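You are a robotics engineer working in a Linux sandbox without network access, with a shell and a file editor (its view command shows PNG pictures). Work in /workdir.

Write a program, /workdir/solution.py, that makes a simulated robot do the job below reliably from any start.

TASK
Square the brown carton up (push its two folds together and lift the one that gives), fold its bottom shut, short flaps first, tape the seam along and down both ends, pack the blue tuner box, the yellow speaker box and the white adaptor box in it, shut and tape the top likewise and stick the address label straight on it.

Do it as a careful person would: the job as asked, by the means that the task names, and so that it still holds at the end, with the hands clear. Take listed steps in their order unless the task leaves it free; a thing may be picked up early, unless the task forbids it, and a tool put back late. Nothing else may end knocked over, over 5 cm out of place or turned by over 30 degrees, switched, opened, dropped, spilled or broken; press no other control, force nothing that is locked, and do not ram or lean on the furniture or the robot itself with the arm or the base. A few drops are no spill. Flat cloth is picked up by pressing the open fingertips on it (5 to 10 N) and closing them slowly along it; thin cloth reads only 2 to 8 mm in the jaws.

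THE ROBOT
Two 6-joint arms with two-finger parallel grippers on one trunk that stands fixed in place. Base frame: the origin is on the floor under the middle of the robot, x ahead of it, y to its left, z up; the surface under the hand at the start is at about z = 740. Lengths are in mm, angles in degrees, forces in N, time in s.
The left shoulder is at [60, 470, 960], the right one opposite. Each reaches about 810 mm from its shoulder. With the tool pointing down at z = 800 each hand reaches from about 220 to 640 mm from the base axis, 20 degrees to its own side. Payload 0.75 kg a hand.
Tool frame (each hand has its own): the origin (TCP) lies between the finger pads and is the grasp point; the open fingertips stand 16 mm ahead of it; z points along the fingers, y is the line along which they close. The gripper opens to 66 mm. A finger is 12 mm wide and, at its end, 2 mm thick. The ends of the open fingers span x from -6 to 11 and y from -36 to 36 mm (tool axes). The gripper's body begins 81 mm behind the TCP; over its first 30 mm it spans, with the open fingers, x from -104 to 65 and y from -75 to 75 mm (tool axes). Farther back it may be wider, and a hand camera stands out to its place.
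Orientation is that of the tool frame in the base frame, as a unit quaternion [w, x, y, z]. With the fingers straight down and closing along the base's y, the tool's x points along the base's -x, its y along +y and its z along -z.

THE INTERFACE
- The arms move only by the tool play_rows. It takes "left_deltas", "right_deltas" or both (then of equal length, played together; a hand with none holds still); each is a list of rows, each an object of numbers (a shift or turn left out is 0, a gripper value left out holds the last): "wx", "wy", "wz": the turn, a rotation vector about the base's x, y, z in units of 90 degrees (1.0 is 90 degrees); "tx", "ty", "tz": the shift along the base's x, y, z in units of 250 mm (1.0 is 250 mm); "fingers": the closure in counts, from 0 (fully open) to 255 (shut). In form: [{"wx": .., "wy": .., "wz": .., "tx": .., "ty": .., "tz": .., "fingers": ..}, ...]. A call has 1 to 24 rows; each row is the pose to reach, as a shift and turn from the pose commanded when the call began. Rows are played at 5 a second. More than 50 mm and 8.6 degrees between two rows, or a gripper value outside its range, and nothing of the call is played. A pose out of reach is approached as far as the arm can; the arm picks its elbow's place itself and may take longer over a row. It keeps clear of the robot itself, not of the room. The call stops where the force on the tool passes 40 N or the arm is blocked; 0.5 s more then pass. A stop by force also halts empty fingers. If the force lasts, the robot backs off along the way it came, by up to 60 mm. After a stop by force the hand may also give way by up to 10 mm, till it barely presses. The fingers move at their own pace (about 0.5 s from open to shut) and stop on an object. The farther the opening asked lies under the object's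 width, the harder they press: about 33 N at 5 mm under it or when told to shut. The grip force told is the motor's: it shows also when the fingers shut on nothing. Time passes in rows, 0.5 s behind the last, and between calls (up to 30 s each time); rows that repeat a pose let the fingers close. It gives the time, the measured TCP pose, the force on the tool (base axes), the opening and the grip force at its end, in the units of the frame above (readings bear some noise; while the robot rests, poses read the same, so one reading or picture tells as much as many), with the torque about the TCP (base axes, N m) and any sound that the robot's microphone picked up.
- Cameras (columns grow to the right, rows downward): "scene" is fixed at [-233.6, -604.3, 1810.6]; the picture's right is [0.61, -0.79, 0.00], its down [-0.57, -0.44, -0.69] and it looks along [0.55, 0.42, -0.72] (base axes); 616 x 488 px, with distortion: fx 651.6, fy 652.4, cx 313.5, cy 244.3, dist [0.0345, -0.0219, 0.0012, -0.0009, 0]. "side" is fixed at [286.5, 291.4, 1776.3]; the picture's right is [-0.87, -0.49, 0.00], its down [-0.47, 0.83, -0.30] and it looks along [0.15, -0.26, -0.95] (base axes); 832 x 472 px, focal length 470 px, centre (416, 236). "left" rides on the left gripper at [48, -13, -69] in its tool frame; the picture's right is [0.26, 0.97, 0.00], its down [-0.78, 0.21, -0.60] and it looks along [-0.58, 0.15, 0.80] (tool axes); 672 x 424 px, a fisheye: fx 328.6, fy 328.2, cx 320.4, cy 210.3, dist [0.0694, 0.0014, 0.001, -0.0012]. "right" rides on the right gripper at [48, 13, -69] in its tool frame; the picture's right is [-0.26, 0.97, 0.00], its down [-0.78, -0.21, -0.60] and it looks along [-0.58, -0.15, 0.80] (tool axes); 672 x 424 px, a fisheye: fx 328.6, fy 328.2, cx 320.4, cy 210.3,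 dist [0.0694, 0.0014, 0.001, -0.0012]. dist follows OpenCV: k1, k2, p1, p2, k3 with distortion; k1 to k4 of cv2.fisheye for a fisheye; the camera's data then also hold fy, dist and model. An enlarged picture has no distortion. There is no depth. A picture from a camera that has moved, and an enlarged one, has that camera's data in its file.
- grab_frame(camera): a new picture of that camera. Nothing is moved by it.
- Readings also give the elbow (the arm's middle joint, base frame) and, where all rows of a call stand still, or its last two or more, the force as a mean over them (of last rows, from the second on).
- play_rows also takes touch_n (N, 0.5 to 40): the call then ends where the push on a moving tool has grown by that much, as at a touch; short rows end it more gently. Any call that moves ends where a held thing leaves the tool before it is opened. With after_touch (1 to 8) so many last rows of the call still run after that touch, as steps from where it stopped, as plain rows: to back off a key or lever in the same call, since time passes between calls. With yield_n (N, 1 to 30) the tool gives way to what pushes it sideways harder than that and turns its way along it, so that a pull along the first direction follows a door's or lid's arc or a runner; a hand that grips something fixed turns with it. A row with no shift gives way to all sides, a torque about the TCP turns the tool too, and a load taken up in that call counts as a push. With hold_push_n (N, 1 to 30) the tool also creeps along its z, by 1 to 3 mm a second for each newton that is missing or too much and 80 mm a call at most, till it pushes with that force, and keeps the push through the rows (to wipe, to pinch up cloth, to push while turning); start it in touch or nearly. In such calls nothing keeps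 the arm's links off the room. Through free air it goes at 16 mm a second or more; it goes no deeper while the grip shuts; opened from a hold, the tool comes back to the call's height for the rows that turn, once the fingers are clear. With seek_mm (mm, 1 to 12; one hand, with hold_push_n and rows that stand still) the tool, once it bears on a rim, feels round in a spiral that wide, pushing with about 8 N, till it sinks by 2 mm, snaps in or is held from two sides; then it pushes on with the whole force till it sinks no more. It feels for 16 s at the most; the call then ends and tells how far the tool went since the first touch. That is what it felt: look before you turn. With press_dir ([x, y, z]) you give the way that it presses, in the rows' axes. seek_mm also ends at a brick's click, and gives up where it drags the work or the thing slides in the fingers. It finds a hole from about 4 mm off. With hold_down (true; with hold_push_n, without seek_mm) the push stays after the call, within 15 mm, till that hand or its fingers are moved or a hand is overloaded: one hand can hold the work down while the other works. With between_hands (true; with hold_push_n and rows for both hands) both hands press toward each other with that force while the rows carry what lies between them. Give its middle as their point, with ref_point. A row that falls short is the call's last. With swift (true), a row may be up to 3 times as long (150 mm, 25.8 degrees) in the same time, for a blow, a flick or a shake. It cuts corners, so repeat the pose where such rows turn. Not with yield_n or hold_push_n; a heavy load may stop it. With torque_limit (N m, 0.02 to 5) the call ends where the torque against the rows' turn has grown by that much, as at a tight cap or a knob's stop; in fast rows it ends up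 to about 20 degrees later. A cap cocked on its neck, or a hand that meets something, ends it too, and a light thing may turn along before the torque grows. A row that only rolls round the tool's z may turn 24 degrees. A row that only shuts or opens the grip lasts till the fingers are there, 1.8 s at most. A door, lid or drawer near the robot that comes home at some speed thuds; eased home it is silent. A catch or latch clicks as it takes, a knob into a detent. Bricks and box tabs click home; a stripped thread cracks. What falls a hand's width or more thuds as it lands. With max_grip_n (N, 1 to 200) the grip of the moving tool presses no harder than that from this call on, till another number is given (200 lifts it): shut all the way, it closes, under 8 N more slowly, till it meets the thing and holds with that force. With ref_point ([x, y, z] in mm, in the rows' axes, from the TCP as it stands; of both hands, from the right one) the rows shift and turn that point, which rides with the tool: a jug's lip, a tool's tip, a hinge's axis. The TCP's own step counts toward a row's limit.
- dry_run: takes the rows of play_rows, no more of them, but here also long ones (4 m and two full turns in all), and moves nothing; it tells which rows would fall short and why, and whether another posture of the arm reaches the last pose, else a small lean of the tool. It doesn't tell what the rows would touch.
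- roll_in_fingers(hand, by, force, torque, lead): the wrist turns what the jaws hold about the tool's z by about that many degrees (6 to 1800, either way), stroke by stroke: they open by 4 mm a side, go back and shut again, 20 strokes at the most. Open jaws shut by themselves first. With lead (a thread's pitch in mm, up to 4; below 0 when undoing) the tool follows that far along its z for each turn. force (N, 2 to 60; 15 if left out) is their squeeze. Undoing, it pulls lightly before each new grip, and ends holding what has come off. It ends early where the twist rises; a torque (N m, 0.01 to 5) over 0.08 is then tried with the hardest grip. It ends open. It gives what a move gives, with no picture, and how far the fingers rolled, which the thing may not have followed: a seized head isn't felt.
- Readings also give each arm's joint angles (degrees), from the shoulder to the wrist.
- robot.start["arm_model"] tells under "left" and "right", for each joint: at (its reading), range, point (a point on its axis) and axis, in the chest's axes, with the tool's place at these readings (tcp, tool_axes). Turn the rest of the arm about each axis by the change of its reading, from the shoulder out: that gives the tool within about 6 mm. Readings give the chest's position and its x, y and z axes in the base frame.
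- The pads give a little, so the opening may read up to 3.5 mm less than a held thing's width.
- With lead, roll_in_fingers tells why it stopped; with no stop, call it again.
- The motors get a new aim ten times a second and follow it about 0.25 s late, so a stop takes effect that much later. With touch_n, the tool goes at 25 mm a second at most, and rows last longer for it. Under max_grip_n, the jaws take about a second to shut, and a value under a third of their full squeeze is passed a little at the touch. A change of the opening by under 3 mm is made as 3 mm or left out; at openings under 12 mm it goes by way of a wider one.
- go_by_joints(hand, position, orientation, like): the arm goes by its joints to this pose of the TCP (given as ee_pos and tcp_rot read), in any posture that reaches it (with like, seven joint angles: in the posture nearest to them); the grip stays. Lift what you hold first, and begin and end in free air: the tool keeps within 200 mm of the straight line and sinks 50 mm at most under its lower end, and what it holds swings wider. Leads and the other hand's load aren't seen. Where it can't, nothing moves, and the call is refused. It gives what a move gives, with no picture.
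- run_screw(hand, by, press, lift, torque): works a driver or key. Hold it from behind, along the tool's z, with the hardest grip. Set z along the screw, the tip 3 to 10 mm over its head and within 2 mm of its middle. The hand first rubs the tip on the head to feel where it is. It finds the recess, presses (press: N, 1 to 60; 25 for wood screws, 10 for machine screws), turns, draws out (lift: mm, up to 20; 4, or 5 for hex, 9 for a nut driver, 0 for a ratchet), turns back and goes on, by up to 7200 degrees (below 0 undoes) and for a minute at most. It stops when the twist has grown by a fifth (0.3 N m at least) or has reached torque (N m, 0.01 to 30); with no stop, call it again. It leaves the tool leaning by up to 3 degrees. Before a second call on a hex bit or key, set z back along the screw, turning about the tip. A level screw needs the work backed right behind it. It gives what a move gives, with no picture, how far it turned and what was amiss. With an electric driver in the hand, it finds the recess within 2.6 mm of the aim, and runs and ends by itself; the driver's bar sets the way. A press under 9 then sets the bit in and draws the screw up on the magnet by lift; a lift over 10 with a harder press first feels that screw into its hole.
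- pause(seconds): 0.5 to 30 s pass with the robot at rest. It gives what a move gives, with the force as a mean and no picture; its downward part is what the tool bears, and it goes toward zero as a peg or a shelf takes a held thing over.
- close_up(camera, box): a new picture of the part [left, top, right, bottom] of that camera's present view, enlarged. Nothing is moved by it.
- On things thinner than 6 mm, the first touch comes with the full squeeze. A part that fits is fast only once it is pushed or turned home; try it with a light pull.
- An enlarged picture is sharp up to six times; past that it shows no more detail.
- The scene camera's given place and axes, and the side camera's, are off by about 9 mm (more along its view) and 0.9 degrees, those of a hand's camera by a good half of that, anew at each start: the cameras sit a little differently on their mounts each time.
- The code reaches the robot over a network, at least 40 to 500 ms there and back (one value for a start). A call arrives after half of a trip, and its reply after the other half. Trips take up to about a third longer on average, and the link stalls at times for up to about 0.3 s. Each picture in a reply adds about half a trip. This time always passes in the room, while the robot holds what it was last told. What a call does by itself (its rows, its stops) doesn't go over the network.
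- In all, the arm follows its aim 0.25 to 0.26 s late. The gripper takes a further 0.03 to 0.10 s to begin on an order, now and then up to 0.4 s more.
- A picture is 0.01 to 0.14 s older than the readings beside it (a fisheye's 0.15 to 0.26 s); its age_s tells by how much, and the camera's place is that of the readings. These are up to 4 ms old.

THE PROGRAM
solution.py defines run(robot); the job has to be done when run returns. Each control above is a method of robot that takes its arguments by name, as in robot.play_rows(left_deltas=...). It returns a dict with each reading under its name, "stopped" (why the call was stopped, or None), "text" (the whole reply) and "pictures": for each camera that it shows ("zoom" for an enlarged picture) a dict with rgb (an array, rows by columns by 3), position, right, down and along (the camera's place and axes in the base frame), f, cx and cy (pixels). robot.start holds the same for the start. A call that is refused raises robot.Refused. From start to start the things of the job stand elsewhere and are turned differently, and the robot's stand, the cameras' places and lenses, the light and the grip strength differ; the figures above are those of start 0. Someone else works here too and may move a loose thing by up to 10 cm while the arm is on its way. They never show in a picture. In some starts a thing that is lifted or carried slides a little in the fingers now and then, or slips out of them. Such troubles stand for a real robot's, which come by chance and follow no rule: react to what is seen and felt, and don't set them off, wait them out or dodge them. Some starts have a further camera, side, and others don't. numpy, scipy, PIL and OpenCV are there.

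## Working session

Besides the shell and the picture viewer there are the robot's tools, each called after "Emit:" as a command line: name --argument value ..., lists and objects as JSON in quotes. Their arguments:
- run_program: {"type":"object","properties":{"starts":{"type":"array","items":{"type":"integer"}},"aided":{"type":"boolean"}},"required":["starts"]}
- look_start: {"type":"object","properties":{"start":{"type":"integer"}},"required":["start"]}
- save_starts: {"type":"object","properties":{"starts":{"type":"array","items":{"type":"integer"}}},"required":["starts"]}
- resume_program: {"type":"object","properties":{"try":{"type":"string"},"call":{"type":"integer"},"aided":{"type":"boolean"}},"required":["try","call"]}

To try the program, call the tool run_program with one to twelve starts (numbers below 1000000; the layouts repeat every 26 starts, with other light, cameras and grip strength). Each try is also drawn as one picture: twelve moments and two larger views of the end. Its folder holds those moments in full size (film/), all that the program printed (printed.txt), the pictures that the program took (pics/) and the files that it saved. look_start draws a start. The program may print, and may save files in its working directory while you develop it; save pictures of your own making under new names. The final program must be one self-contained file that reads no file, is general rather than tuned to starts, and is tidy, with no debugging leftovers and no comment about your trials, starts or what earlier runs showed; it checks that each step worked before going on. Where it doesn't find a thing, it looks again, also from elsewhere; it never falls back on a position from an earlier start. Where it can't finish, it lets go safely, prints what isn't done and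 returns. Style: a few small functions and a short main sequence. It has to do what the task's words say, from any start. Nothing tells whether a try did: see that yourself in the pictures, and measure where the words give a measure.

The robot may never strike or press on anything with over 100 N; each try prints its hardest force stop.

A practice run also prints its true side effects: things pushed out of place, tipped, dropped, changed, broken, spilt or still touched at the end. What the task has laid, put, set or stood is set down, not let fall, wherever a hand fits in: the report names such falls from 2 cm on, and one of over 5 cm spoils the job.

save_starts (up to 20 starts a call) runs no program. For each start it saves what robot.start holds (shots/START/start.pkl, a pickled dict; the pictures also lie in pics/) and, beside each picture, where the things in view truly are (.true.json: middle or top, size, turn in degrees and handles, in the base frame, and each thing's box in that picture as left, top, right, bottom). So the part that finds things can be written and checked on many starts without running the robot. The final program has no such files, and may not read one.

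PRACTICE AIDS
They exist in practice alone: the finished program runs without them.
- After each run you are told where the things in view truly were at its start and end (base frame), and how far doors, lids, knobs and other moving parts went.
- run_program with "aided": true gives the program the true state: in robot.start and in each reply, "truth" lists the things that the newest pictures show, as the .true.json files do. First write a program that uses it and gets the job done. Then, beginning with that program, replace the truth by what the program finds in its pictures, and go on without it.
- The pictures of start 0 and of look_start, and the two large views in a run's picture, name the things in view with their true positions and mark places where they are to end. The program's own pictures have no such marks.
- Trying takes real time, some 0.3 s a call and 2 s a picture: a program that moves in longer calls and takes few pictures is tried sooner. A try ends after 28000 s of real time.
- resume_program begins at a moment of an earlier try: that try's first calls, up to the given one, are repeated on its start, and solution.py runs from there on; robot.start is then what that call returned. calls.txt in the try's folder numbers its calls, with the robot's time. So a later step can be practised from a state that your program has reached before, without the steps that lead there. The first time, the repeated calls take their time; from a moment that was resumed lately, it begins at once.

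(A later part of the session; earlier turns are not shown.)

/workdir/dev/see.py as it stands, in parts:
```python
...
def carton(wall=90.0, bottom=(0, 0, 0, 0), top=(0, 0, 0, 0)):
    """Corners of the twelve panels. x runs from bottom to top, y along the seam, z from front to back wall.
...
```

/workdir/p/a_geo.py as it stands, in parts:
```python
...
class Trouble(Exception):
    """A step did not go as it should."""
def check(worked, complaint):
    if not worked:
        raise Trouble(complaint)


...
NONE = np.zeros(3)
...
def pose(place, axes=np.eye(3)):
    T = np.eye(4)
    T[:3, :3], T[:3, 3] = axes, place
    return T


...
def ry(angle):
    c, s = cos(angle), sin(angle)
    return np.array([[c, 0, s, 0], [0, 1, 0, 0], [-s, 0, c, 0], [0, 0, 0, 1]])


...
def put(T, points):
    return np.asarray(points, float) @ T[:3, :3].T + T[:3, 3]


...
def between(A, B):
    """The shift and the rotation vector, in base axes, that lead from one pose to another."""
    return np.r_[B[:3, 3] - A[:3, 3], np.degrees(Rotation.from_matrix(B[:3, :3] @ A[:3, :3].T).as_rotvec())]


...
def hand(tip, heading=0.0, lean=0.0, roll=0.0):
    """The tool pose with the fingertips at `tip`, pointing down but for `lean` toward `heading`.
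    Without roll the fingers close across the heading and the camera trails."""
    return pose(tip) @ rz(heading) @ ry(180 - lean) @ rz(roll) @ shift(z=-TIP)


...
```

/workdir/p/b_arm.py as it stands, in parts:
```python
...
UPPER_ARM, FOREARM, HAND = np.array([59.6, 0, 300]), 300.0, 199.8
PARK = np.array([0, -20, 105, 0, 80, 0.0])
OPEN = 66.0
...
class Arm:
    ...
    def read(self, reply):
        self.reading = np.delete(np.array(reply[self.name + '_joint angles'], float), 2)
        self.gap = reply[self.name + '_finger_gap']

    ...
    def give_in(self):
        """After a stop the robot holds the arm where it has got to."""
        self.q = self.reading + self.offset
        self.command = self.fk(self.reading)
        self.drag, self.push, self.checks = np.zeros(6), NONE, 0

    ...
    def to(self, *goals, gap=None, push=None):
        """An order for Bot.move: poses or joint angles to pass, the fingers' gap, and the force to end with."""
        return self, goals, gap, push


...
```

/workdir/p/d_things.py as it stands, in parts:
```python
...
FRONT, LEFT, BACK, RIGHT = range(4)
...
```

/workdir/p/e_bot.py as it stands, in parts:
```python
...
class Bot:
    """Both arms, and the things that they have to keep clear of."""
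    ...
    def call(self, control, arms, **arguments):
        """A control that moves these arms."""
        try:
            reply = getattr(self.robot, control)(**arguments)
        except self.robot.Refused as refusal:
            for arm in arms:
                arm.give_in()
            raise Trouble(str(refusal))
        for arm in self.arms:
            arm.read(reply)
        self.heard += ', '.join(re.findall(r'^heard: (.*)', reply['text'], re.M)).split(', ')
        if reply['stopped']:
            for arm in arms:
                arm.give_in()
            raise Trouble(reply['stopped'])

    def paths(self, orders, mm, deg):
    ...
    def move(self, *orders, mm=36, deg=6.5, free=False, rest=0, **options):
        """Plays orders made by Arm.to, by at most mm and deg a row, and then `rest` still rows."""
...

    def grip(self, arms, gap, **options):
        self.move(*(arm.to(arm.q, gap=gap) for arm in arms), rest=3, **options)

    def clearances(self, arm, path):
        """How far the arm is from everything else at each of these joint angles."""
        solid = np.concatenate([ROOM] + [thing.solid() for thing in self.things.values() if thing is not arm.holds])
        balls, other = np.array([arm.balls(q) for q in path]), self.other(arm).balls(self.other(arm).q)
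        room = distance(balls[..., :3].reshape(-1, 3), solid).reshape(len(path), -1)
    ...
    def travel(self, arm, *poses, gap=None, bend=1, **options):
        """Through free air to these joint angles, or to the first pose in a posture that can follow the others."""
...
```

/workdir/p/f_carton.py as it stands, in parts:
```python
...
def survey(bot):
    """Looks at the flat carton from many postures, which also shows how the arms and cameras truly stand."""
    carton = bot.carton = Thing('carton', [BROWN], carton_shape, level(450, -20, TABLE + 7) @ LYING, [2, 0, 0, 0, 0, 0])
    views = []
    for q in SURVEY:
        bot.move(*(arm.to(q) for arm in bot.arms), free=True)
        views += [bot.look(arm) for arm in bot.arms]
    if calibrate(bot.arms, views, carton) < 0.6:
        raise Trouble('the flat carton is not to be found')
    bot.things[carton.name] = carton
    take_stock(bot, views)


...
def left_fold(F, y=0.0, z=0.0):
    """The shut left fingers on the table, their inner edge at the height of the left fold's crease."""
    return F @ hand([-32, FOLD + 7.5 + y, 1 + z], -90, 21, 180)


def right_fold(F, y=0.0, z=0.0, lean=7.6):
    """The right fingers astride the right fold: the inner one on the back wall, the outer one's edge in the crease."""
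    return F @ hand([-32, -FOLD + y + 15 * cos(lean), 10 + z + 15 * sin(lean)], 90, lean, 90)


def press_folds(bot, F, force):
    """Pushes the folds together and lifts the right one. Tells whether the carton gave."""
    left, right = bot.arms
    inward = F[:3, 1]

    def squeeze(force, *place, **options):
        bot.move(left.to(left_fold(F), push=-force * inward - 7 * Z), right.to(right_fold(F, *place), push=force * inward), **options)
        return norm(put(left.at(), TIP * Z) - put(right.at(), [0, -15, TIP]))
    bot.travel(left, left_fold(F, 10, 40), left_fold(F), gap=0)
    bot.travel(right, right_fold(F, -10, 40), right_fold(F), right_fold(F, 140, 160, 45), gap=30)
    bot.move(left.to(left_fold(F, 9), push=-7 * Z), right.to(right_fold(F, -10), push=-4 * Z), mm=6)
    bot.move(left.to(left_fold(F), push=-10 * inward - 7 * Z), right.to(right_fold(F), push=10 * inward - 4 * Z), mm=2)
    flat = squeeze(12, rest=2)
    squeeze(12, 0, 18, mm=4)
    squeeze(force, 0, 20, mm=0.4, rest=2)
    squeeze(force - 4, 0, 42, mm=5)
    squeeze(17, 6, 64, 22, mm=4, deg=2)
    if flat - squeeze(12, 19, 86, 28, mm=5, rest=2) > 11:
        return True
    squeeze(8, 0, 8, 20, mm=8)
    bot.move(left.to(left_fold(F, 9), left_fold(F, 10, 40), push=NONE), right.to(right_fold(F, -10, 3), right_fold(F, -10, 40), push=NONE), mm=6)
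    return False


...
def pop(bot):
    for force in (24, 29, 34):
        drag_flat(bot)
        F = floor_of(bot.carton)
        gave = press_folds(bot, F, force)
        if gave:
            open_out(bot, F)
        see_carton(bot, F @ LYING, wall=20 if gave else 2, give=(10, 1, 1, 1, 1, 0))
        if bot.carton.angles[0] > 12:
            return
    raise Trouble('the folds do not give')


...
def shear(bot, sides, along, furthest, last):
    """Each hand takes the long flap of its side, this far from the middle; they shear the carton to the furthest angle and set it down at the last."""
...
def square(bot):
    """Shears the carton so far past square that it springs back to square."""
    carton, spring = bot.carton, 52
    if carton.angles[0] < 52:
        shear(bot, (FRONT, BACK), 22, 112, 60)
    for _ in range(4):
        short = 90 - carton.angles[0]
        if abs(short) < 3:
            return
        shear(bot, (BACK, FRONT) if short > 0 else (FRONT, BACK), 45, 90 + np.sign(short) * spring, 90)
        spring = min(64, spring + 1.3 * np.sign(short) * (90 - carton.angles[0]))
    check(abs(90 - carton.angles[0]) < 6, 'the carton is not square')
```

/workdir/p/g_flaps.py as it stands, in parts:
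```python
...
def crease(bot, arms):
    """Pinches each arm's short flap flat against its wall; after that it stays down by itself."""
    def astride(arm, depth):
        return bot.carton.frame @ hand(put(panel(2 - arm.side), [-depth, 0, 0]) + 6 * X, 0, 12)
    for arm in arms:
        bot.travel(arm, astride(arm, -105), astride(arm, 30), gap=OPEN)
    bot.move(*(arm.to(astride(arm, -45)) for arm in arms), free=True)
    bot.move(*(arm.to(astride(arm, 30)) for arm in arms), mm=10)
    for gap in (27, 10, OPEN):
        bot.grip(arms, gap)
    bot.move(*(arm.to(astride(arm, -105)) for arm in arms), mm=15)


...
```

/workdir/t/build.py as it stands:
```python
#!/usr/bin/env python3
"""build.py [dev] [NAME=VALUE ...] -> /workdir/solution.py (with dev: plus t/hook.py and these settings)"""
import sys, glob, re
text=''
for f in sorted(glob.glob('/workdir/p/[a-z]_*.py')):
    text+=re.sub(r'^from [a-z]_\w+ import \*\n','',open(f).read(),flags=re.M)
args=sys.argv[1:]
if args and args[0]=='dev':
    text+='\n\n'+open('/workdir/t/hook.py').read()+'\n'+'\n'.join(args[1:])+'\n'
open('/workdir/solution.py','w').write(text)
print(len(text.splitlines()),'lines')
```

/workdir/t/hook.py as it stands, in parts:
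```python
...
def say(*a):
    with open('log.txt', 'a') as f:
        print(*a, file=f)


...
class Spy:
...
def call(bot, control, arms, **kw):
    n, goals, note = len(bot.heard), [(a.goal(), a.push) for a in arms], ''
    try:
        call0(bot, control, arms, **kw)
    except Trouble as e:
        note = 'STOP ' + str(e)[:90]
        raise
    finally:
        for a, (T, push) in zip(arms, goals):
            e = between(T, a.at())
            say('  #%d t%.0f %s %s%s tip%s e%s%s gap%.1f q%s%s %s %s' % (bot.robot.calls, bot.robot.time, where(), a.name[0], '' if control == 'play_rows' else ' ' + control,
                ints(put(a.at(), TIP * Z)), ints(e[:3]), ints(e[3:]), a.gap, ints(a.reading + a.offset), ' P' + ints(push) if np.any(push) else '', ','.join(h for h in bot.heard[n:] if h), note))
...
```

```bash
cd /workdir; for s in 7 10; do grep -v travel runs/058_start$s/log.txt | grep -e stand_up -e 'squeeze' -e 'pop/see' | tail -19 | cut -c1-170; echo; done; for s in 0 18; do grep -v travel runs/058_start$s/log.txt | sed -n '/== 3/,$p' | grep -v ' l tip' | cut -c1-190 | tail -32; echo; done
```

```text
FIND #49 pop/see_carton carton at [466 -58 747] yaw 3.5 moved [-1 -23 0][0 0 7] [2 0 0 0 0 0] found 1.00 cpu 0.4 | true-est [3 5 0] rot [-0.   0.   0.7] res 1 wall [2] b:
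  #64 t167 press_folds/squeeze l tip[439 176 740] e[-3 -2 -1][0 0 0] gap0.0 q[30 38 98 30 38 94] P[0 -12 -7]  
  #64 t167 press_folds/squeeze r tip[424 -221 751] e[-3 3 -1][0 0 1] gap32.0 q[31 33 102 9 42 26] P[0 12 0]  
  #65 t169 press_folds/squeeze l tip[440 176 739] e[-3 -2 -2][1 0 0] gap0.0 q[30 38 98 30 38 94] P[0 -12 -7]  
  #65 t169 press_folds/squeeze r tip[424 -221 769] e[-3 4 -1][0 0 1] gap31.9 q[31 31 102 9 44 26] P[0 12 0]  
  #66 t171 press_folds/squeeze l tip[440 175 739] e[-3 -3 -2][1 0 -1] gap0.0 q[30 38 97 30 38 94] P[-1 -29 -7]  
  #66 t171 press_folds/squeeze r tip[425 -219 773] e[-3 6 1][-1 0 1] gap34.5 q[32 31 101 8 45 27] P[1 29 0]  
  #67 t173 press_folds/squeeze l tip[439 173 740] e[-3 -5 -1][1 0 -2] gap0.0 q[30 38 97 30 39 94] P[-1 -25 -7]  
  #67 t173 press_folds/squeeze r tip[426 -216 798] e[-2 9 4][0 -1 2] gap33.3 q[32 28 101 8 47 27] P[1 25 0]  
  #68 t176 press_folds/squeeze l tip[438 172 739] e[-4 -6 -2][0 0 -2] gap0.0 q[30 39 97 30 39 93] P[-1 -17 -7]  
  #68 t176 press_folds/squeeze r tip[426 -210 824] e[-2 9 4][0 -1 1] gap31.7 q[26 23 107 28 43 7] P[1 17 0]  
  #69 t178 press_folds/squeeze l tip[438 171 739] e[-4 -6 -2][0 0 -1] gap0.0 q[30 39 97 30 39 94] P[0 -12 -7]  
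  #69 t178 press_folds/squeeze r tip[426 -200 847] e[-2 7 4][0 -1 1] gap30.9 q[25 20 107 36 45 1] P[0 12 0]  
FIND #78 pop/see_carton carton at [468 -38 773] yaw -2.6 moved [2 -2 0][0 0 0] [20 0 0 0 0 0] found 0.98 cpu 0.4 | true-est [3 4 0] rot [ 0.  -0.1  0.7] res 1 wall [20] b
== 2 stand_up from call 80 t 205
  #84 t216 stand_up r tip[322 -64 856] e[-1 -4 35][0 0 -1] gap49.7 q[74 25 127 -122 49 79]  
  #85 t217 stand_up r tip[322 -65 856] e[-37 -25 52][0 0 -1] gap49.7 q[74 25 127 -122 49 79]  
  #86 t220 stand_up/grip r tip[320 -64 855] e[-39 -25 50][0 0 0] gap0.0 q[74 25 128 -122 49 79]  
FAILED 2 stand_up Trouble('the flap is not in the fingers') <lambda>:1630/stand_up:991/check:22

  #37 t96 press_folds/squeeze l tip[459 333 739] e[-2 1 -2][0 0 0] gap0.0 q[8 35 105 31 44 68] P[-2 -12 -7]  
  #37 t96 press_folds/squeeze r tip[404 -63 750] e[-6 5 -2][0 0 1] gap31.6 q[48 46 77 6 52 51] P[2 12 0]  
  #38 t98 press_folds/squeeze l tip[459 332 739] e[-2 0 -2][0 0 0] gap0.0 q[9 35 105 31 44 68] P[-2 -12 -7]  
  #38 t98 press_folds/squeeze r tip[405 -63 769] e[-5 5 -1][0 0 1] gap31.3 q[48 44 76 5 54 51] P[2 12 0]  
  #39 t101 press_folds/squeeze l tip[460 331 739] e[-2 -1 -2][0 0 0] gap0.0 q[9 35 105 30 44 69] P[-3 -24 -7]  
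  #39 t101 press_folds/squeeze r tip[405 -62 773] e[-5 6 1][0 0 1] gap33.2 q[48 44 76 5 55 51] P[3 24 0]  
  #40 t102 press_folds/squeeze l tip[459 328 739] e[-2 -4 -2][0 0 -1] gap0.0 q[9 35 104 30 44 68] P[-3 -20 -7]  
  #40 t102 press_folds/squeeze r tip[405 -59 799] e[-5 9 5][1 -1 1] gap32.1 q[48 41 76 5 56 52] P[3 20 0]  
  #41 t105 press_folds/squeeze l tip[459 326 739] e[-3 -6 -2][0 0 -1] gap0.0 q[9 35 104 31 44 68] P[-2 -17 -7]  
  #41 t105 press_folds/squeeze r tip[405 -52 827] e[-6 10 7][0 -1 1] gap31.3 q[45 33 87 20 43 39] P[2 17 0]  
  #42 t108 press_folds/squeeze l tip[459 326 739] e[-3 -6 -2][0 0 -1] gap0.0 q[9 35 104 31 44 68] P[-2 -12 -7]  
  #42 t108 press_folds/squeeze r tip[408 -42 849] e[-5 8 6][1 0 1] gap30.5 q[44 31 89 28 41 32] P[2 12 0]  
FIND #50 pop/see_carton carton at [471 114 773] yaw -7.9 moved [4 -3 0][0 0 -1] [20 0 0 0 0 0] found 0.98 cpu 0.4 | true-est [3 0 0] rot [ 0.1  0.  -0.3] res 1 wall [20] 
== 2 stand_up from call 52 t 133
  #56 t145 stand_up l tip[320 143 853] e[-5 3 29][1 0 0] gap50.0 q[71 18 140 -122 50 76]  
  #57 t146 stand_up l tip[320 143 853] e[-42 20 48][1 0 0] gap50.0 q[71 18 140 -122 50 76]  
  #58 t148 stand_up/grip l tip[320 143 852] e[-42 20 48][0 0 0] gap0.0 q[71 18 141 -122 50 77]  
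FAILED 2 stand_up Trouble('the flap is not in the fingers') <lambda>:1630/stand_up:991/check:22

== 3 square from call 70 t 162
  #73 t174 square/shear r tip[448 -202 993] e[0 -1 1][0 0 0] gap40.0 q[20 12 91 36 68 98]  
  #74 t176 shear/grip r tip[448 -201 992] e[0 0 0][0 0 0] gap2.5 q[20 12 91 36 67 98]  
  #75 t179 square/shear r tip[472 -87 1001] e[1 -2 1][0 0 0] gap2.5 q[32 26 68 31 68 115]  
  #76 t183 square/shear r tip[472 -6 1000] e[1 -2 0][0 0 0] gap2.5 q[40 39 47 27 73 126]  
  #77 t186 square/shear r tip[480 -87 999] e[0 2 -1][0 0 0] gap2.3 q[32 28 65 32 70 114]  
  #78 t188 square/shear r tip[482 -89 994] e[1 0 2][0 0 0] gap2.3 q[31 28 67 32 68 114]  
  #79 t189 shear/grip r tip[481 -89 994] e[1 0 1][0 0 0] gap40.3 q[31 28 67 32 68 114]  
  #80 t191 square/shear r tip[482 -90 1040] e[1 -1 -3][0 0 0] gap40.3 q[31 28 58 30 76 118]  
FIND #86 shear/see_carton carton at [404 -23 877] yaw -0.1 moved [-1 2 0][0 0 0] [59 -4 2 1 -3 0] found 0.83 cpu 0.5 | true-est [-2 -2 1] rot [ 1.  -0.4  0.9] res 1 wall [60] b:-0 0 0 -0 t:1
  #91 t221 square/shear r tip[329 -24 994] e[0 0 2][0 0 0] gap40.0 q[50 13 90 28 52 128]  
  #92 t222 shear/grip r tip[328 -23 992] e[-2 1 0][0 0 0] gap2.3 q[50 13 90 28 52 128]  
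  #93 t226 square/shear r tip[306 -77 999] e[-1 2 -1][0 0 0] gap2.3 q[48 3 102 29 51 124]  
  #94 t229 square/shear r tip[331 -155 999] e[-5 6 -1][0 0 1] gap2.5 q[35 -3 109 35 57 108]  
  #95 t232 square/shear r tip[317 -46 1000] e[-1 -1 0][0 0 0] gap2.3 q[49 9 95 28 52 127]  
  #96 t234 square/shear r tip[317 -45 993] e[-1 0 0][0 0 0] gap2.3 q[49 9 96 29 51 126]  
  #97 t236 shear/grip r tip[317 -45 993] e[-1 0 1][0 0 0] gap40.3 q[49 9 96 29 51 126]  
  #98 t238 square/shear r tip[318 -45 1042] e[0 0 -1][0 0 0] gap40.3 q[49 8 88 26 59 131]  
FIND #104 shear/see_carton carton at [404 -1 877] yaw -0.4 moved [-1 -1 0][0 0 0] [90 -3 0 2 -2 0] found 0.82 cpu 0.5 | true-est [-1 0 -1] rot [-0.  -0.   0.2] res 1 wall [90] b:-0 0 0 -0 t:
PEEK #105  true-est [-1 0 -1] rot [-0.  -0.   0.2] res 1 wall [90] b:-0 0 0 -0 t:- 1 - 1
== 4 fold_bottom_short_flaps from call 106 t 254
  #110 t263 fold_pair/reach_flap r tip[403 -127 1003] e[0 1 -1][0 0 0] gap43.9 q[32 10 94 37 60 17]  
  #111 t268 fold_bottom_short_flaps/fold_pair r tip[408 -51 913] e[5 1 12][2 -1 -1] gap43.6 q[43 26 82 23 54 33]  
  #112 t271 fold_bottom_short_flaps/fold_pair r tip[403 -57 1045] e[-1 0 -2][0 0 0] gap43.9 q[39 16 76 32 64 32]  
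FIND #116 fold_bottom_short_flaps/see_carton carton at [405 0 877] yaw -0.4 moved [1 1 0][0 0 0] [89 -2 69 2 70 0] found 0.83 cpu 0.4 | true-est [-2 0 -1] rot [0.  0.  0.4] res 0 wall [89] b
  #119 t287 fold_bottom_short_flaps/crease r tip[409 -121 968] e[0 1 -1][0 0 0] gap66.1 q[49 21 76 -9 75 51]  
  #120 t289 fold_bottom_short_flaps/crease r tip[411 -120 900] e[1 3 6][1 -1 0] gap66.1 q[49 24 85 -10 63 53]  
  #121 t291 crease/grip r tip[408 -117 897] e[-2 6 3][1 0 0] gap27.5 q[49 25 85 -10 62 54]  
  #122 t293 crease/grip r tip[410 -119 895] e[0 3 1][0 -1 0] gap10.1 q[49 25 85 -11 62 54]  STOP stopped in row 3 (right hand): the held thing left the tool; the commanded pose is now the
FAILED 4 fold_bottom_short_flaps Trouble('stopped in row 3 (right hand): the held thing left the tool; the commanded pose is now the measured one') <lambda>:1630/fold_bottom_short_flaps:1182
PEEK #123  true-est [-1 1 -1] rot [-0.  -0.  -0.1] res 1 wall [89] b:-0 166 0 167 t:- 1 2 1

== 3 square from call 80 t 177
  #85 t192 square/shear r tip[451 -46 993] e[1 -2 1][0 0 0] gap39.6 q[37 28 67 30 65 120]  
  #86 t193 shear/grip r tip[452 -46 992] e[1 -2 0][0 0 0] gap2.4 q[37 28 67 30 65 120]  
  #87 t198 square/shear r tip[472 7 998] e[1 -3 -3][0 0 0] gap2.4 q[40 42 42 27 74 128]  
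  #88 t201 square/shear r tip[480 -64 1001] e[-1 1 1][0 0 0] gap2.4 q[34 31 61 30 70 118]  
  #89 t202 square/shear r tip[481 -65 993] e[0 -1 1][0 0 0] gap2.4 q[34 31 62 31 68 117]  
  #90 t204 shear/grip r tip[480 -65 994] e[0 0 2][0 0 0] gap40.5 q[34 31 62 31 69 117]  
  #91 t205 square/shear r tip[480 -65 1041] e[0 -1 -1][0 0 0] gap40.5 q[34 32 52 29 77 122]  
FIND #97 shear/see_carton carton at [408 2 877] yaw -0.4 moved [3 2 0][0 0 0] [60 -3 4 1 0 0] found 0.79 cpu 0.5 | true-est [-3 -1 -1] rot [-0.   0.1  0.8] res 1 wall [60] b:-0 -0 -0 1 t:1 -
  #102 t233 square/shear r tip[332 1 992] e[-1 1 -1][0 0 0] gap39.9 q[52 17 84 26 53 131]  
  #103 t234 shear/grip r tip[330 2 991] e[-2 2 -2][0 0 0] gap2.4 q[52 17 84 26 52 131]  
  #104 t239 square/shear r tip[331 -107 1001] e[-5 5 0][1 0 1] gap2.4 q[41 2 103 33 55 115]  
  #105 t242 square/shear r tip[318 -45 999] e[-1 0 -2][0 0 0] gap2.4 q[49 9 95 28 52 127]  
  #106 t243 square/shear r tip[316 -44 991] e[-2 1 -2][0 0 0] gap2.4 q[50 9 96 29 51 126]  
  #107 t246 shear/grip r tip[316 -44 990] e[-2 1 -2][0 0 0] gap40.2 q[50 9 96 29 51 126]  
  #108 t247 square/shear r tip[314 -44 1043] e[-4 1 0][0 0 0] gap40.2 q[50 7 89 26 59 131]  
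FIND #114 shear/see_carton carton at [403 -1 877] yaw 0.1 moved [-2 -1 0][0 0 0] [89 -3 3 2 -1 0] found 0.78 cpu 0.5 | true-est [-4 -2 -1] rot [0.  0.  0.7] res 1 wall [90] b:0 -0 -0 1 t:0 -
PEEK #115  true-est [-4 -2 -1] rot [0.  0.  0.7] res 1 wall [90] b:0 -0 -0 1 t:0 -1 - 1
== 4 fold_bottom_short_flaps from call 116 t 262
  #120 t271 fold_pair/reach_flap r tip[406 -129 1004] e[2 -2 0][0 0 0] gap44.1 q[31 10 93 37 60 17]  
  #121 t276 fold_bottom_short_flaps/fold_pair r tip[408 -49 913] e[4 2 12][1 -1 -1] gap43.5 q[43 27 82 22 54 33]  
  #122 t279 fold_bottom_short_flaps/fold_pair r tip[403 -57 1046] e[0 0 -1][0 0 0] gap44.1 q[39 17 76 32 65 31]  
FIND #126 fold_bottom_short_flaps/see_carton carton at [404 3 877] yaw 0.3 moved [1 3 0][0 0 0] [88 -2 67 2 61 0] found 0.71 cpu 0.5 | true-est [-5 -1 -1] rot [0.  0.  0.6] res 1 wall [88] b
  #129 t293 fold_bottom_short_flaps/crease r tip[410 -120 968] e[-1 -1 -1][0 0 0] gap66.0 q[49 22 75 -9 75 50]  
  #130 t296 fold_bottom_short_flaps/crease r tip[410 -116 901] e[-1 3 7][1 0 0] gap66.0 q[49 25 84 -10 63 53]  
  #131 t297 crease/grip r tip[406 -112 899] e[-5 7 5][1 0 0] gap27.6 q[50 25 84 -10 63 53]  
  #132 t299 crease/grip r tip[407 -113 898] e[-4 6 4][1 -1 0] gap13.8 q[50 25 84 -10 62 53]  STOP stopped in row 2 (right hand): the held thing left the tool; the commanded pose is now the
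FAILED 4 fold_bottom_short_flaps Trouble('stopped in row 2 (right hand): the held thing left the tool; the commanded pose is now the measured one') <lambda>:1630/fold_bottom_short_flaps:1182
PEEK #133  true-est [-7 1 -1] rot [-0.  -0.   0.5] res 1 wall [88] b:-0 164 -0 161 t:- -1 1 1
```

```bash
cd /workdir && for s in 7 10 0 18; do sed -n '/== 2/,/== 3/p' runs/058_start$s/log.txt | head -8 | cut -c1-150; done; sed -n '/== 1/,/#49/p' runs/058_start7/log.txt | grep -e squeeze -e arc | cut -c1-130
```

```text
== 2 stand_up from call 80 t 205
  #81 t209 stand_up/travel l tip[368 469 1081] e[0 -1 1][0 0 0] gap66.0 q[0 -20 105 0 80 0]  
  #82 t212 stand_up/travel r tip[436 -244 936] e[-1 0 1][0 0 0] gap49.7 q[53 16 106 -57 68 38]  
  #83 t215 stand_up/travel r tip[323 -65 857] e[4 -2 3][0 0 -1] gap49.7 q[74 25 127 -122 49 79]  
  #84 t216 stand_up r tip[322 -64 856] e[-1 -4 35][0 0 -1] gap49.7 q[74 25 127 -122 49 79]  
  #85 t217 stand_up r tip[322 -65 856] e[-37 -25 52][0 0 -1] gap49.7 q[74 25 127 -122 49 79]  
  #86 t220 stand_up/grip r tip[320 -64 855] e[-39 -25 50][0 0 0] gap0.0 q[74 25 128 -122 49 79]  
FAILED 2 stand_up Trouble('the flap is not in the fingers') <lambda>:1630/stand_up:991/check:22
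== 2 stand_up from call 52 t 133
  #53 t137 stand_up/travel r tip[367 -470 1077] e[-1 0 -2][0 0 0] gap65.9 q[0 -20 105 0 80 0]  
  #54 t141 stand_up/travel l tip[421 335 941] e[0 -1 1][0 0 0] gap50.0 q[46 8 116 -55 70 31]  
  #55 t144 stand_up/travel l tip[321 144 857] e[0 2 1][0 0 0] gap50.0 q[71 17 140 -121 50 76]  
  #56 t145 stand_up l tip[320 143 853] e[-5 3 29][1 0 0] gap50.0 q[71 18 140 -122 50 76]  
  #57 t146 stand_up l tip[320 143 853] e[-42 20 48][1 0 0] gap50.0 q[71 18 140 -122 50 76]  
  #58 t148 stand_up/grip l tip[320 143 852] e[-42 20 48][0 0 0] gap0.0 q[71 18 141 -122 50 77]  
FAILED 2 stand_up Trouble('the flap is not in the fingers') <lambda>:1630/stand_up:991/check:22
== 2 stand_up from call 53 t 124
  #54 t128 stand_up/travel l tip[370 470 1080] e[1 0 1][0 0 0] gap66.1 q[0 -20 105 0 80 0]  
  #55 t132 stand_up/travel r tip[424 -310 939] e[0 0 1][0 0 0] gap50.0 q[50 11 115 -58 70 37]  
  #56 t135 stand_up/travel r tip[321 -130 858] e[2 0 1][0 0 0] gap50.0 q[72 19 138 -121 51 79]  
  #57 t136 stand_up r tip[324 -126 827] e[0 1 2][0 0 0] gap50.0 q[72 26 137 -125 54 85]  
  #58 t138 stand_up r tip[362 -111 808] e[1 0 2][0 0 0] gap50.0 q[66 32 130 -131 52 85]  
  #59 t139 stand_up/grip r tip[362 -110 807] e[1 1 1][0 0 0] gap3.2 q[66 32 130 -132 52 86]  
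  #60 t143 stand_up r tip[380 -108 997] e[0 0 -2][0 0 0] gap2.3 q[58 0 115 -53 28 -2]  
== 2 stand_up from call 63 t 144
  #64 t147 stand_up/travel r tip[370 -469 1080] e[1 1 1][0 0 0] gap65.7 q[0 -20 105 0 80 0]  
  #65 t150 stand_up/travel l tip[440 245 938] e[0 2 0][0 1 0] gap49.5 q[52 15 105 -55 67 35]  
  #66 t153 stand_up/travel l tip[328 66 852] e[1 1 -1][0 0 0] gap49.5 q[73 25 126 -120 47 73]  
  #67 t154 stand_up l tip[332 61 820] e[0 -1 -1][0 0 0] gap49.5 q[72 31 125 -125 49 79]  
  #68 t156 stand_up l tip[369 42 804] e[2 0 2][0 0 0] gap49.5 q[68 37 117 -128 47 79]  
  #69 t158 stand_up/grip l tip[369 42 803] e[2 -1 1][1 0 0] gap3.3 q[68 37 117 -128 47 78]  
  #70 t162 stand_up l tip[384 44 996] e[0 0 -2][0 0 0] gap2.4 q[62 9 104 -51 30 -4]  
  #37 t102 press_folds/squeeze l tip[437 165 740] e[-10 -14 -1][0 0 -1] gap0.0 q[31 39 96 31 39 92] P[-1 -12 -7]  
  #37 t102 press_folds/squeeze r tip[420 -209 755] e[-6 14 3][1 0 1] gap29.9 q[33 33 102 10 41 27] P[1 12 0]  
  #38 t104 press_folds/squeeze l tip[437 164 739] e[-9 -15 -2][0 0 -1] gap0.0 q[31 39 96 31 39 92] P[-1 -12 -7]  
  #38 t104 press_folds/squeeze r tip[420 -207 774] e[-5 16 4][1 0 1] gap29.9 q[33 30 102 10 43 27] P[1 12 0]  
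  #39 t106 press_folds/squeeze l tip[430 153 740] e[-17 -26 -1][0 0 -3] gap0.0 q[32 39 96 31 39 93] P[-1 -24 -7]  
  #39 t106 press_folds/squeeze r tip[416 -192 781] e[-9 30 9][1 -1 3] gap29.9 q[35 30 101 10 44 28] P[1 24 0]  
  #40 t108 press_folds/squeeze l tip[430 153 740] e[-17 -26 -1][0 0 -3] gap0.0 q[32 39 96 31 39 93] P[-1 -20 -7]  
  #40 t108 press_folds/squeeze r tip[416 -195 801] e[-9 27 7][2 -1 2] gap29.9 q[34 27 101 10 46 29] P[1 20 0]  
  #41 t111 press_folds/squeeze l tip[431 156 739] e[-16 -24 -2][0 0 -2] gap0.0 q[32 39 96 31 39 93] P[-1 -17 -7]  
  #41 t111 press_folds/squeeze r tip[418 -198 824] e[-7 20 5][1 -1 2] gap29.9 q[28 22 107 29 43 9] P[1 17 0]  
  #42 t113 press_folds/squeeze l tip[437 161 740] e[-9 -18 -1][0 0 -2] gap0.0 q[31 39 96 31 39 93] P[-1 -12 -7]  
  #42 t113 press_folds/squeeze r tip[419 -192 847] e[-7 13 4][1 0 1] gap29.9 q[26 20 108 37 44 2] P[1 12 0]  
  #43 t116 press_folds/squeeze l tip[439 164 740] e[-8 -15 -1][0 0 -2] gap0.0 q[31 39 96 31 39 92] P[0 -8 -7]  
  #43 t116 press_folds/squeeze r tip[419 -216 765] e[-6 8 2][0 0 1] gap29.9 q[27 29 109 31 36 5] P[0 8 0]  
```

```bash
cd /workdir && sed -n '/== 1/,/#37/p' runs/058_start7/log.txt | cut -c1-170 | tail -13;  sed -n '/#49/,/#64/p' runs/058_start7/log.txt | grep -v travel | cut -c1-170; grep -n "" runs/058_start7/printed.txt | head
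```

```text
  #27 t78 pop/drag_flat l tip[475 125 789] e[2 2 0][0 0 0] gap0.0 q[39 40 81 2 48 -10]  
  #27 t78 pop/drag_flat r tip[458 -188 793] e[0 -1 -1][0 0 0] gap0.0 q[35 31 96 3 41 -9]  
  #28 t81 see_carton/travel l tip[368 134 1050] e[1 2 1][0 0 0] gap65.8 q[42 13 73 11 86 -14]  
  #29 t84 see_carton/travel r tip[374 -210 1045] e[1 -1 1][0 0 0] gap65.9 q[29 5 86 21 85 -12]  
FIND #31 drag_flat/see_carton carton at [467 -35 747] yaw -3.1 moved [2 2 0][0 0 0] [2 0 0 0 0 0] found 0.97 cpu 0.4 | true-est [3 4 0] rot [-0.  -0.   0.6] res 0 wall [2
  #32 t90 press_folds/travel l tip[426 142 897] e[0 -1 1][0 0 0] gap0.0 q[34 24 87 21 62 47]  
  #33 t93 press_folds/travel l tip[449 189 781] e[1 -1 0][0 0 0] gap0.0 q[27 33 98 28 44 94]  
  #34 t96 press_folds/travel r tip[424 -233 790] e[-1 0 -2][0 0 0] gap29.9 q[30 27 103 8 46 27]  
  #35 t98 pop/press_folds l tip[447 192 739] e[-1 4 -2][0 0 0] gap0.0 q[27 38 98 31 39 91] P[0 0 -7]  
  #35 t98 pop/press_folds r tip[422 -233 751] e[-3 0 -1][0 0 0] gap29.9 q[30 32 104 10 40 25] P[0 0 -4]  
  #36 t100 pop/press_folds l tip[439 169 740] e[-8 -11 -1][0 0 -1] gap0.0 q[30 39 96 31 39 93] P[-1 -10 -7]  
  #36 t100 pop/press_folds r tip[419 -212 753] e[-6 11 1][0 0 1] gap29.9 q[32 33 102 10 41 27] P[1 10 -4]  
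  #37 t102 press_folds/squeeze l tip[437 165 740] e[-10 -14 -1][0 0 -1] gap0.0 q[31 39 96 31 39 92] P[-1 -12 -7]  
FIND #49 pop/see_carton carton at [466 -58 747] yaw 3.5 moved [-1 -23 0][0 0 7] [2 0 0 0 0 0] found 1.00 cpu 0.4 | true-est [3 5 0] rot [-0.   0.   0.7] res 1 wall [2] b:
  #52 t139 pop/drag_flat l tip[453 105 748] e[-3 2 0][1 0 0] gap0.0 q[43 44 82 -1 43 2] P[0 0 -9]  
  #52 t139 pop/drag_flat r tip[472 -210 753] e[-3 -2 -1][0 1 0] gap0.0 q[31 36 96 6 37 -23] P[0 0 -9]  
  #53 t141 pop/drag_flat l tip[472 124 749] e[-1 1 0][0 0 0] gap0.0 q[39 44 82 3 42 -10] P[0 2 -9]  
  #53 t141 pop/drag_flat r tip[457 -187 753] e[0 -1 -1][0 0 0] gap0.0 q[35 36 97 3 36 -10] P[0 2 -9]  
  #54 t143 pop/drag_flat l tip[473 124 790] e[0 1 1][0 0 0] gap0.0 q[39 39 81 2 48 -10]  
  #54 t143 pop/drag_flat r tip[456 -185 793] e[-2 2 -1][0 0 0] gap0.0 q[35 31 96 2 41 -9]  
FIND #58 drag_flat/see_carton carton at [467 -36 747] yaw -2.1 moved [2 1 0][0 0 1] [2 0 0 0 0 0] found 0.96 cpu 0.4 | true-est [3 4 0] rot [-0.  -0.   0.7] res 0 wall [2
  #62 t163 pop/press_folds l tip[440 189 740] e[-3 2 -1][0 1 0] gap0.0 q[28 38 99 31 38 93] P[0 0 -7]  
  #62 t163 pop/press_folds r tip[425 -234 750] e[-2 1 -2][0 0 0] gap30.0 q[30 33 103 10 41 24] P[0 0 -4]  
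  #63 t165 pop/press_folds l tip[440 177 739] e[-3 -1 -2][0 0 0] gap0.0 q[30 38 98 30 38 94] P[0 -10 -7]  
  #63 t165 pop/press_folds r tip[424 -221 751] e[-4 4 -1][0 0 1] gap31.7 q[31 33 102 10 42 26] P[0 10 -4]  
  #64 t167 press_folds/squeeze l tip[439 176 740] e[-3 -2 -1][0 0 0] gap0.0 q[30 38 98 30 38 94] P[0 -12 -7]  
1:failed in stand_up Trouble('the flap is not in the fingers')
```

```bash
cd /workdir && ls runs/021*; head -c 1500 runs/021_start7/log.txt; grep -l dry_run dev/*.py; grep -rh "fell short\|as far as\|approached" runs/04[67]*/log.txt | head -3 | cut -c1-500
```

```text
calls.txt
film
film.png
log.txt
pics
printed.txt
solution.py
  #73 t=124 l [ 384.  328. 1007.] err [ 3.7 -2.3  7.2] [ 1.1 -0.4 -0.8] F [ 0.  1. -6.] gap 0.0 q [ 24.  -0. 100.  -1.  80.  24.]  
  #73 t=124 r [ 401. -145. 1029.] err [0.7 5.4 9.2] [-0.4  0.9  1. ] F [ 8. 10.  0.] gap 35.0 q [ 58.   6.  99. -45.  57.  76.]  
time: 124.3
left_ee_pos: [384.9, 330.3, 1008.4]
left_tcp_rot: [0.015, -0.017, 0.999, 0.026]
left_force: [0.0, 0.8, -5.7]
left_ft_torque: [-0.1, -0.16, -0.02]
left_finger_gap: 0.0
left_grip_force: 21.1
left_joint angles: [25.2, -0.4, 0.0, 100.5, -3.6, 79.8, 27.8]
left_elbow: [112.0, 444.9, 1260.2]
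right_ee_pos: [398.1, -133.5, 1032.8]
right_tcp_rot: [0.391, -0.028, 0.92, 0.017]
right_force: [7.8, 10.5, 0.5]
right_ft_torque: [0.19, 0.02, 0.11]
right_finger_gap: 35.0
right_grip_force: 0.0
right_joint angles: [59.2, 6.0, 0.0, 99.6, -46.7, 54.1, 77.1]
right_elbow: [106.1, -392.0, 1251.9]
left joints allow a turn about the tool's z of: [200.0, -140.0]
right joints allow a turn about the tool's z of: [90.0, -250.0]
chest position: [0.0, -0.1, 959.9]
chest axes: [[1.0, 0.0, 0.0], [0.0, 1.0, 0.0], [0.0, 0.0, 1.0]]
stops so far: 1, the hardest at 40 N
X 440 {'stopped': None, 'every row is in reach': '', 'truth': [{'name': 'brown carton', 'centre': [414.0, 32.0, 742.0], 'size': [240.0, 101.0, 4.0], 'yaw': -93.0, 'tilt': 0, 'foot_top_z': [740.0, 743.0]}, {'name': 'blue tuner box', 'centre': [547.0, 318.0, 768.0], 'size': [120.0, 50.0, 40.0], 'yaw': -86.0, 'tilt': 0, 'foot_top_z': [748.0, 788.0]}, {'name': 'brown carton inside', 'tdev/e12.py
  #407 t=877 l [340.  50. 896.] err [-80.8  -7.8   1.7] [ 7.6  3.1 43.5] F [ 1. -3.  0.] gap 4.3 q [ 57.  15. 117. -61.   1.  64.]  t6 -0.03 ["left hand out of reach, approached as far as the arm can: row 4 (row 4: the arm can't take that pose from this posture; short by 5.0 mm and 2.0 degrees)"]
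  #407 t=876 l [341.  50. 897.] err [-80.2  -7.9   2.1] [ 7.4  3.2 43.6] F [ 2. -2. -1.] gap 20.8 q [ 57.  15. 117. -65.   1.  68.]  t6 -0.06 ["left hand out of reach, approached as far as the arm can: row 4 (row 4: the arm can't take that pose from this posture; short by 5.0 mm and 2.0 degrees)"]
  #408 t=877 l [341.  51. 896.] err [-80.1  -7.5  41.8] [ 7.3  3.3 43.3] F [-1. -2.  0.] gap 0.0 q [ 56.  15. 117. -62.   1.  64.]  t6 -0.05 ["left hand out of reach, approached as far as the arm can: row 1 (row 1: the arm can't take that pose from this posture; short by 15.0 mm and 8.0 degrees)"]
```

```bash
cd /workdir && cat > t/x1.py <<'EOF'
def run(robot):
    robot = Spy(robot); bot = Bot(robot); arm = bot.right
    def dry(poses):
        rows = []
        for T in poses:
            step = between(arm.command, T) / [250, 250, 250, 90, 90, 90]
            rows.append(dict(zip(('tx', 'ty', 'tz', 'wx', 'wy', 'wz'), step.tolist())))
        r = robot.dry_run(right_deltas=rows)
        return r['text'].replace('\n', ' | ')[:230]
    bot.travel(bot.left, PARK)
    def T(x, y, z, skew, pitch=27):
        return pose([x, y, z]) @ ry(pitch) @ hand(NONE, skew, 90, -90)
    bot.travel(arm, T(400, -100, 900, 22), gap=50)
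    say('q', arm.q)
    for y in (-40, -130):
        for skew in (30, 22, 10):
            for x in (320, 345):
                zs = [900, 880, 865, 850, 835, 820, 805]
                P = [T(400, y, 900, skew)] + [T(x, y, z, skew) for z in zs]
                say(y, skew, x, 'wrist', put(P[1], -HAND * Z), dry(P))
    for z in (870, 855, 840, 825):
        bot.move(arm.to(T(320, -60, z, 22)), mm=20)
        say(z, [l for l in robot.reply['text'].split('\n') if 'reach' in l])
EOF
python3 t/build.py dev "exec(open('/workdir/t/x1.py').read())"
```

```text
1645 lines
```

Emit:
run_program --starts '[7]'

```text
start 7: the program ran to its end; ended at 19 s after 18 calls; force stops 0; side effects: none; picture: runs/059_start7/film.png
truly, at the start (base frame, mm): brown carton middle [391.0, 70.0, 742.0], turned -90.0 degrees; blue tuner box middle [547.0, 318.0, 768.0], turned -86.0 degrees; brown carton inside top [346.0, 70.0, 829.0], turned -90.0 degrees; yellow speaker box middle [452.0, 317.0, 766.0], turned -89.0 degrees; white adaptor box middle [352.0, 316.0, 772.0], turned -92.0 degrees; address label middle [513.0, -354.0, 823.0], turned -95.0 degrees; brown carton back wall middle [391.0, -100.0, 752.0], turned to 178.0 degrees (shut 90.0, open 0.0); brown carton back bottom flap middle [298.0, -100.0, 752.0], turned to 0.1 degrees (shut 90.0, open 0.0); brown carton right wall middle [392.0, -135.0, 745.0], turned to 2.0 degrees (shut 90.0, open 0.0); brown carton right bottom flap middle [302.0, -136.0, 745.0], turned to -0.1 degrees (shut 90.0, open 0.0); brown carton back top flap middle [485.0, -99.0, 752.0], turned to 0.1 degrees (shut 90.0, open 0.0); order board middle [442.0, 317.0, 744.0], turned -89.0 degrees; brown carton right top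 flap middle [482.0, -135.0, 745.0], turned to -0.1 degrees (shut 90.0, open 0.0); brown carton front bottom flap middle [297.0, 69.0, 742.0], turned to -0.0 degrees (shut 90.0, open 0.0); brown carton left wall middle [390.0, 105.0, 749.0], turned to 2.0 degrees (shut 90.0, open 0.0); brown carton left bottom flap middle [300.0, 105.0, 749.0], turned to 0.1 degrees (shut 90.0, open 0.0)
truly, at the end (base frame, mm): brown carton middle [391.0, 70.0, 742.0], turned -90.0 degrees; blue tuner box middle [547.0, 318.0, 768.0], turned -86.0 degrees; brown carton inside top [346.0, 70.0, 829.0], turned -90.0 degrees; yellow speaker box middle [452.0, 317.0, 766.0], turned -89.0 degrees; white adaptor box middle [352.0, 316.0, 772.0], turned -92.0 degrees; address label middle [513.0, -354.0, 823.0], turned -95.0 degrees; brown carton back bottom flap middle [298.0, -100.0, 752.0], turned to 0.1 degrees (shut 90.0, open 0.0); brown carton back wall middle [391.0, -100.0, 752.0], turned to 178.0 degrees (shut 90.0, open 0.0); brown carton right wall middle [392.0, -135.0, 745.0], turned to 2.0 degrees (shut 90.0, open 0.0); brown carton front bottom flap middle [297.0, 69.0, 742.0], turned to -0.0 degrees (shut 90.0, open 0.0); brown carton back top flap middle [485.0, -99.0, 752.0], turned to 0.1 degrees (shut 90.0, open 0.0); brown carton right top flap middle [482.0, -135.0, 745.0], turned to -0.1 degrees (shut 90.0, open 0.0); brown carton left bottom flap middle [300.0, 105.0, 749.0], turned to 0.1 degrees (shut 90.0, open 0.0); brown carton left wall middle [390.0, 105.0, 749.0], turned to 2.0 degrees (shut 90.0, open 0.0); brown carton front top flap middle [484.0, 70.0, 742.0], turned to -0.0 degrees (shut 90.0, open 0.0); brown carton left top flap middle [480.0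, 106.0, 749.0], turned to 0.1 degrees (shut 90.0, open 0.0)
truly, parts that move: brown carton back wall turns from 90 (shut) to 0 (open) degrees: 178 at the start, 178 to 178 on the way, 178 at the end; brown carton back bottom flap turns from 90 (shut) to 0 (open) degrees: 0.1 at the start, 0.1 to 0.1 on the way, 0.1 at the end; brown carton right wall turns from 90 (shut) to 0 (open) degrees: 2 at the start, 2 to 2 on the way, 2 at the end; brown carton right bottom flap turns from 90 (shut) to 0 (open) degrees: -0.1 at the start, -0.1 to -0.1 on the way, -0.1 at the end; brown carton back top flap turns from 90 (shut) to 0 (open) degrees: 0.1 at the start, 0.1 to 0.1 on the way, 0.1 at the end; brown carton right top flap turns from 90 (shut) to 0 (open) degrees: -0.1 at the start, -0.1 to -0.1 on the way, -0.1 at the end; brown carton front bottom flap turns from 90 (shut) to 0 (open) degrees: -0 at the start, -0 to -0 on the way, -0 at the end; brown carton left wall turns from 90 (shut) to 0 (open) degrees: 2 at the start, 2 to 2 on the way, 2 at the end
```

```bash
cd /workdir && cut -c1-300 runs/059_start7/log.txt
```

```text
  #1 t3 travel l tip[369 471 1076] e[1 1 -3][0 0 0] gap66.0 q[0 -20 105 0 80 0]  
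  #2 t8 travel r tip[398 -100 897] e[-2 0 -3][0 0 0] gap50.1 q[61 18 125 -121 39 66]  
q [  60.9   17.4  124.8 -120.6   38.8   65.2]
-40 30 320 wrist [ 152.7 -148.4  985.2] every row is in reach
-40 30 345 wrist [ 177.7 -148.4  985.2] every row is in reach
-40 22 320 wrist [ 140.9 -121.2  991.3] every row is in reach
-40 22 345 wrist [ 165.9 -121.2  991.3] every row is in reach
-40 10 320 wrist [129.8 -77.6 996.9] every row is in reach
-40 10 345 wrist [154.8 -77.6 996.9] every row is in reach
-130 30 320 wrist [ 152.7 -238.4  985.2] every row is in reach
-130 30 345 wrist [ 177.7 -238.4  985.2] every row is in reach
-130 22 320 wrist [ 140.9 -211.2  991.3] every row is in reach
-130 22 345 wrist [ 165.9 -211.2  991.3] every row is in reach
-130 10 320 wrist [ 129.8 -167.6  996.9] every row is in reach
-130 10 345 wrist [ 154.8 -167.6  996.9] every row is in reach
  #15 t15  r tip[322 -59 872] e[2 1 2][0 0 0] gap50.1 q[76 23 123 -108 49 65]  
870 []
  #16 t16  r tip[322 -59 857] e[1 2 2][0 0 0] gap50.1 q[76 26 122 -109 50 68]  
855 []
  #17 t18  r tip[321 -59 842] e[1 2 2][0 0 0] gap50.1 q[76 28 122 -111 50 70]  
840 []
  #18 t19  r tip[321 -59 826] e[1 1 1][0 0 0] gap50.1 q[76 31 122 -113 51 73]  
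825 []
```

```bash
cd /workdir && python3 - <<'EOF'
p='/workdir/p/e_bot.py'; s=open(p).read()
s=s.replace('''        if reply['stopped']:
            for arm in arms:
                arm.give_in()
            raise Trouble(reply['stopped'])
''','''        trouble = reply['stopped'] or ''.join(re.findall(r'^\\w+ hand out of reach.*', reply['text'], re.M))
        if trouble:
            for arm in arms:
                arm.give_in()
            raise Trouble(trouble)
''')
s=s.replace('''    def grip(self, arms, gap, **options):
        self.move(*(arm.to(arm.q, gap=gap) for arm in arms), rest=3, **options)
''','''    def grip(self, arms, gap, **options):
        """A flap that slides between the closing fingers stops the call, so there is a second one."""
        try:
            self.move(*(arm.to(arm.q, gap=gap) for arm in arms), rest=3, **options)
        except Trouble:
            self.move(*(arm.to(arm.q, gap=gap) for arm in arms), rest=3, **options)
''')
open(p,'w').write(s)
p='/workdir/t/hook.py'; s=open(p).read()
s=s.replace("note = 'STOP ' + str(e)[:90]","note = 'STOP ' + str(e)[:190]")
open(p,'w').write(s)
p='/workdir/p/f_carton.py'; s=open(p).read()
s=s.replace('''    bot.move(left.to(left_fold(F, 9), push=-7 * Z), right.to(right_fold(F, -10), push=-4 * Z), mm=6)
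    bot.move(left.to(left_fold(F), push=-10 * inward - 7 * Z), right.to(right_fold(F), push=10 * inward - 4 * Z), mm=2)
''','''    bot.move(left.to(left_fold(F, 9), push=-7 * Z), right.to(right_fold(F, -10), push=-9 * Z), mm=6, rest=1)
    bot.move(left.to(left_fold(F), push=-10 * inward - 7 * Z), right.to(right_fold(F), push=10 * inward - 10 * Z), mm=2)
''')
s=s.replace("for force in (24, 29, 34):","for force in (25, 28, 31, 34, 34):")
s=s.replace('''    carton, spring = bot.carton, 52
    if carton.angles[0] < 52:
        shear(bot, (FRONT, BACK), 22, 112, 60)
    for _ in range(4):
        short = 90 - carton.angles[0]
        if abs(short) < 3:
            return
        shear(bot, (BACK, FRONT) if short > 0 else (FRONT, BACK), 45, 90 + np.sign(short) * spring, 90)
        spring = min(64, spring + 1.3 * np.sign(short) * (90 - carton.angles[0]))
    check(abs(90 - carton.angles[0]) < 6, 'the carton is not square')
''','''    carton = bot.carton
    if carton.angles[0] < 52:
        shear(bot, (FRONT, BACK), 22, 112, 60)
    if carton.angles[0] < 87:
        shear(bot, (BACK, FRONT), 45, 140, 90)
    if carton.angles[0] > 94:
        shear(bot, (FRONT, BACK), 45, 46, 90)
    check(abs(carton.angles[0] - 90) < 5, 'the carton is not square')
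''')
open(p,'w').write(s)
p='/workdir/p/g_flaps.py'; s=open(p).read()
s=s.replace('''    for gap in (27, 10, OPEN):
        bot.grip(arms, gap)
''','''    for gap in (27, 10, OPEN):
        bot.grip(arms, gap)
''')
open(p,'w').write(s)
EOF
python3 t/build.py dev LAST=2; cat runs/058_start7/steps.txt runs/058_start18/steps.txt | cut -c1-20
```

```text
1648 lines
1 22 12.059999999999
2 80 41.0 42.9 13.6 
1 24 11.6 -1.1 2.1 0
2 63 28.74 29.3 3.6 
3 80 35.46 39.7 -1.6
4 116 52.36 45.9 4.2
```

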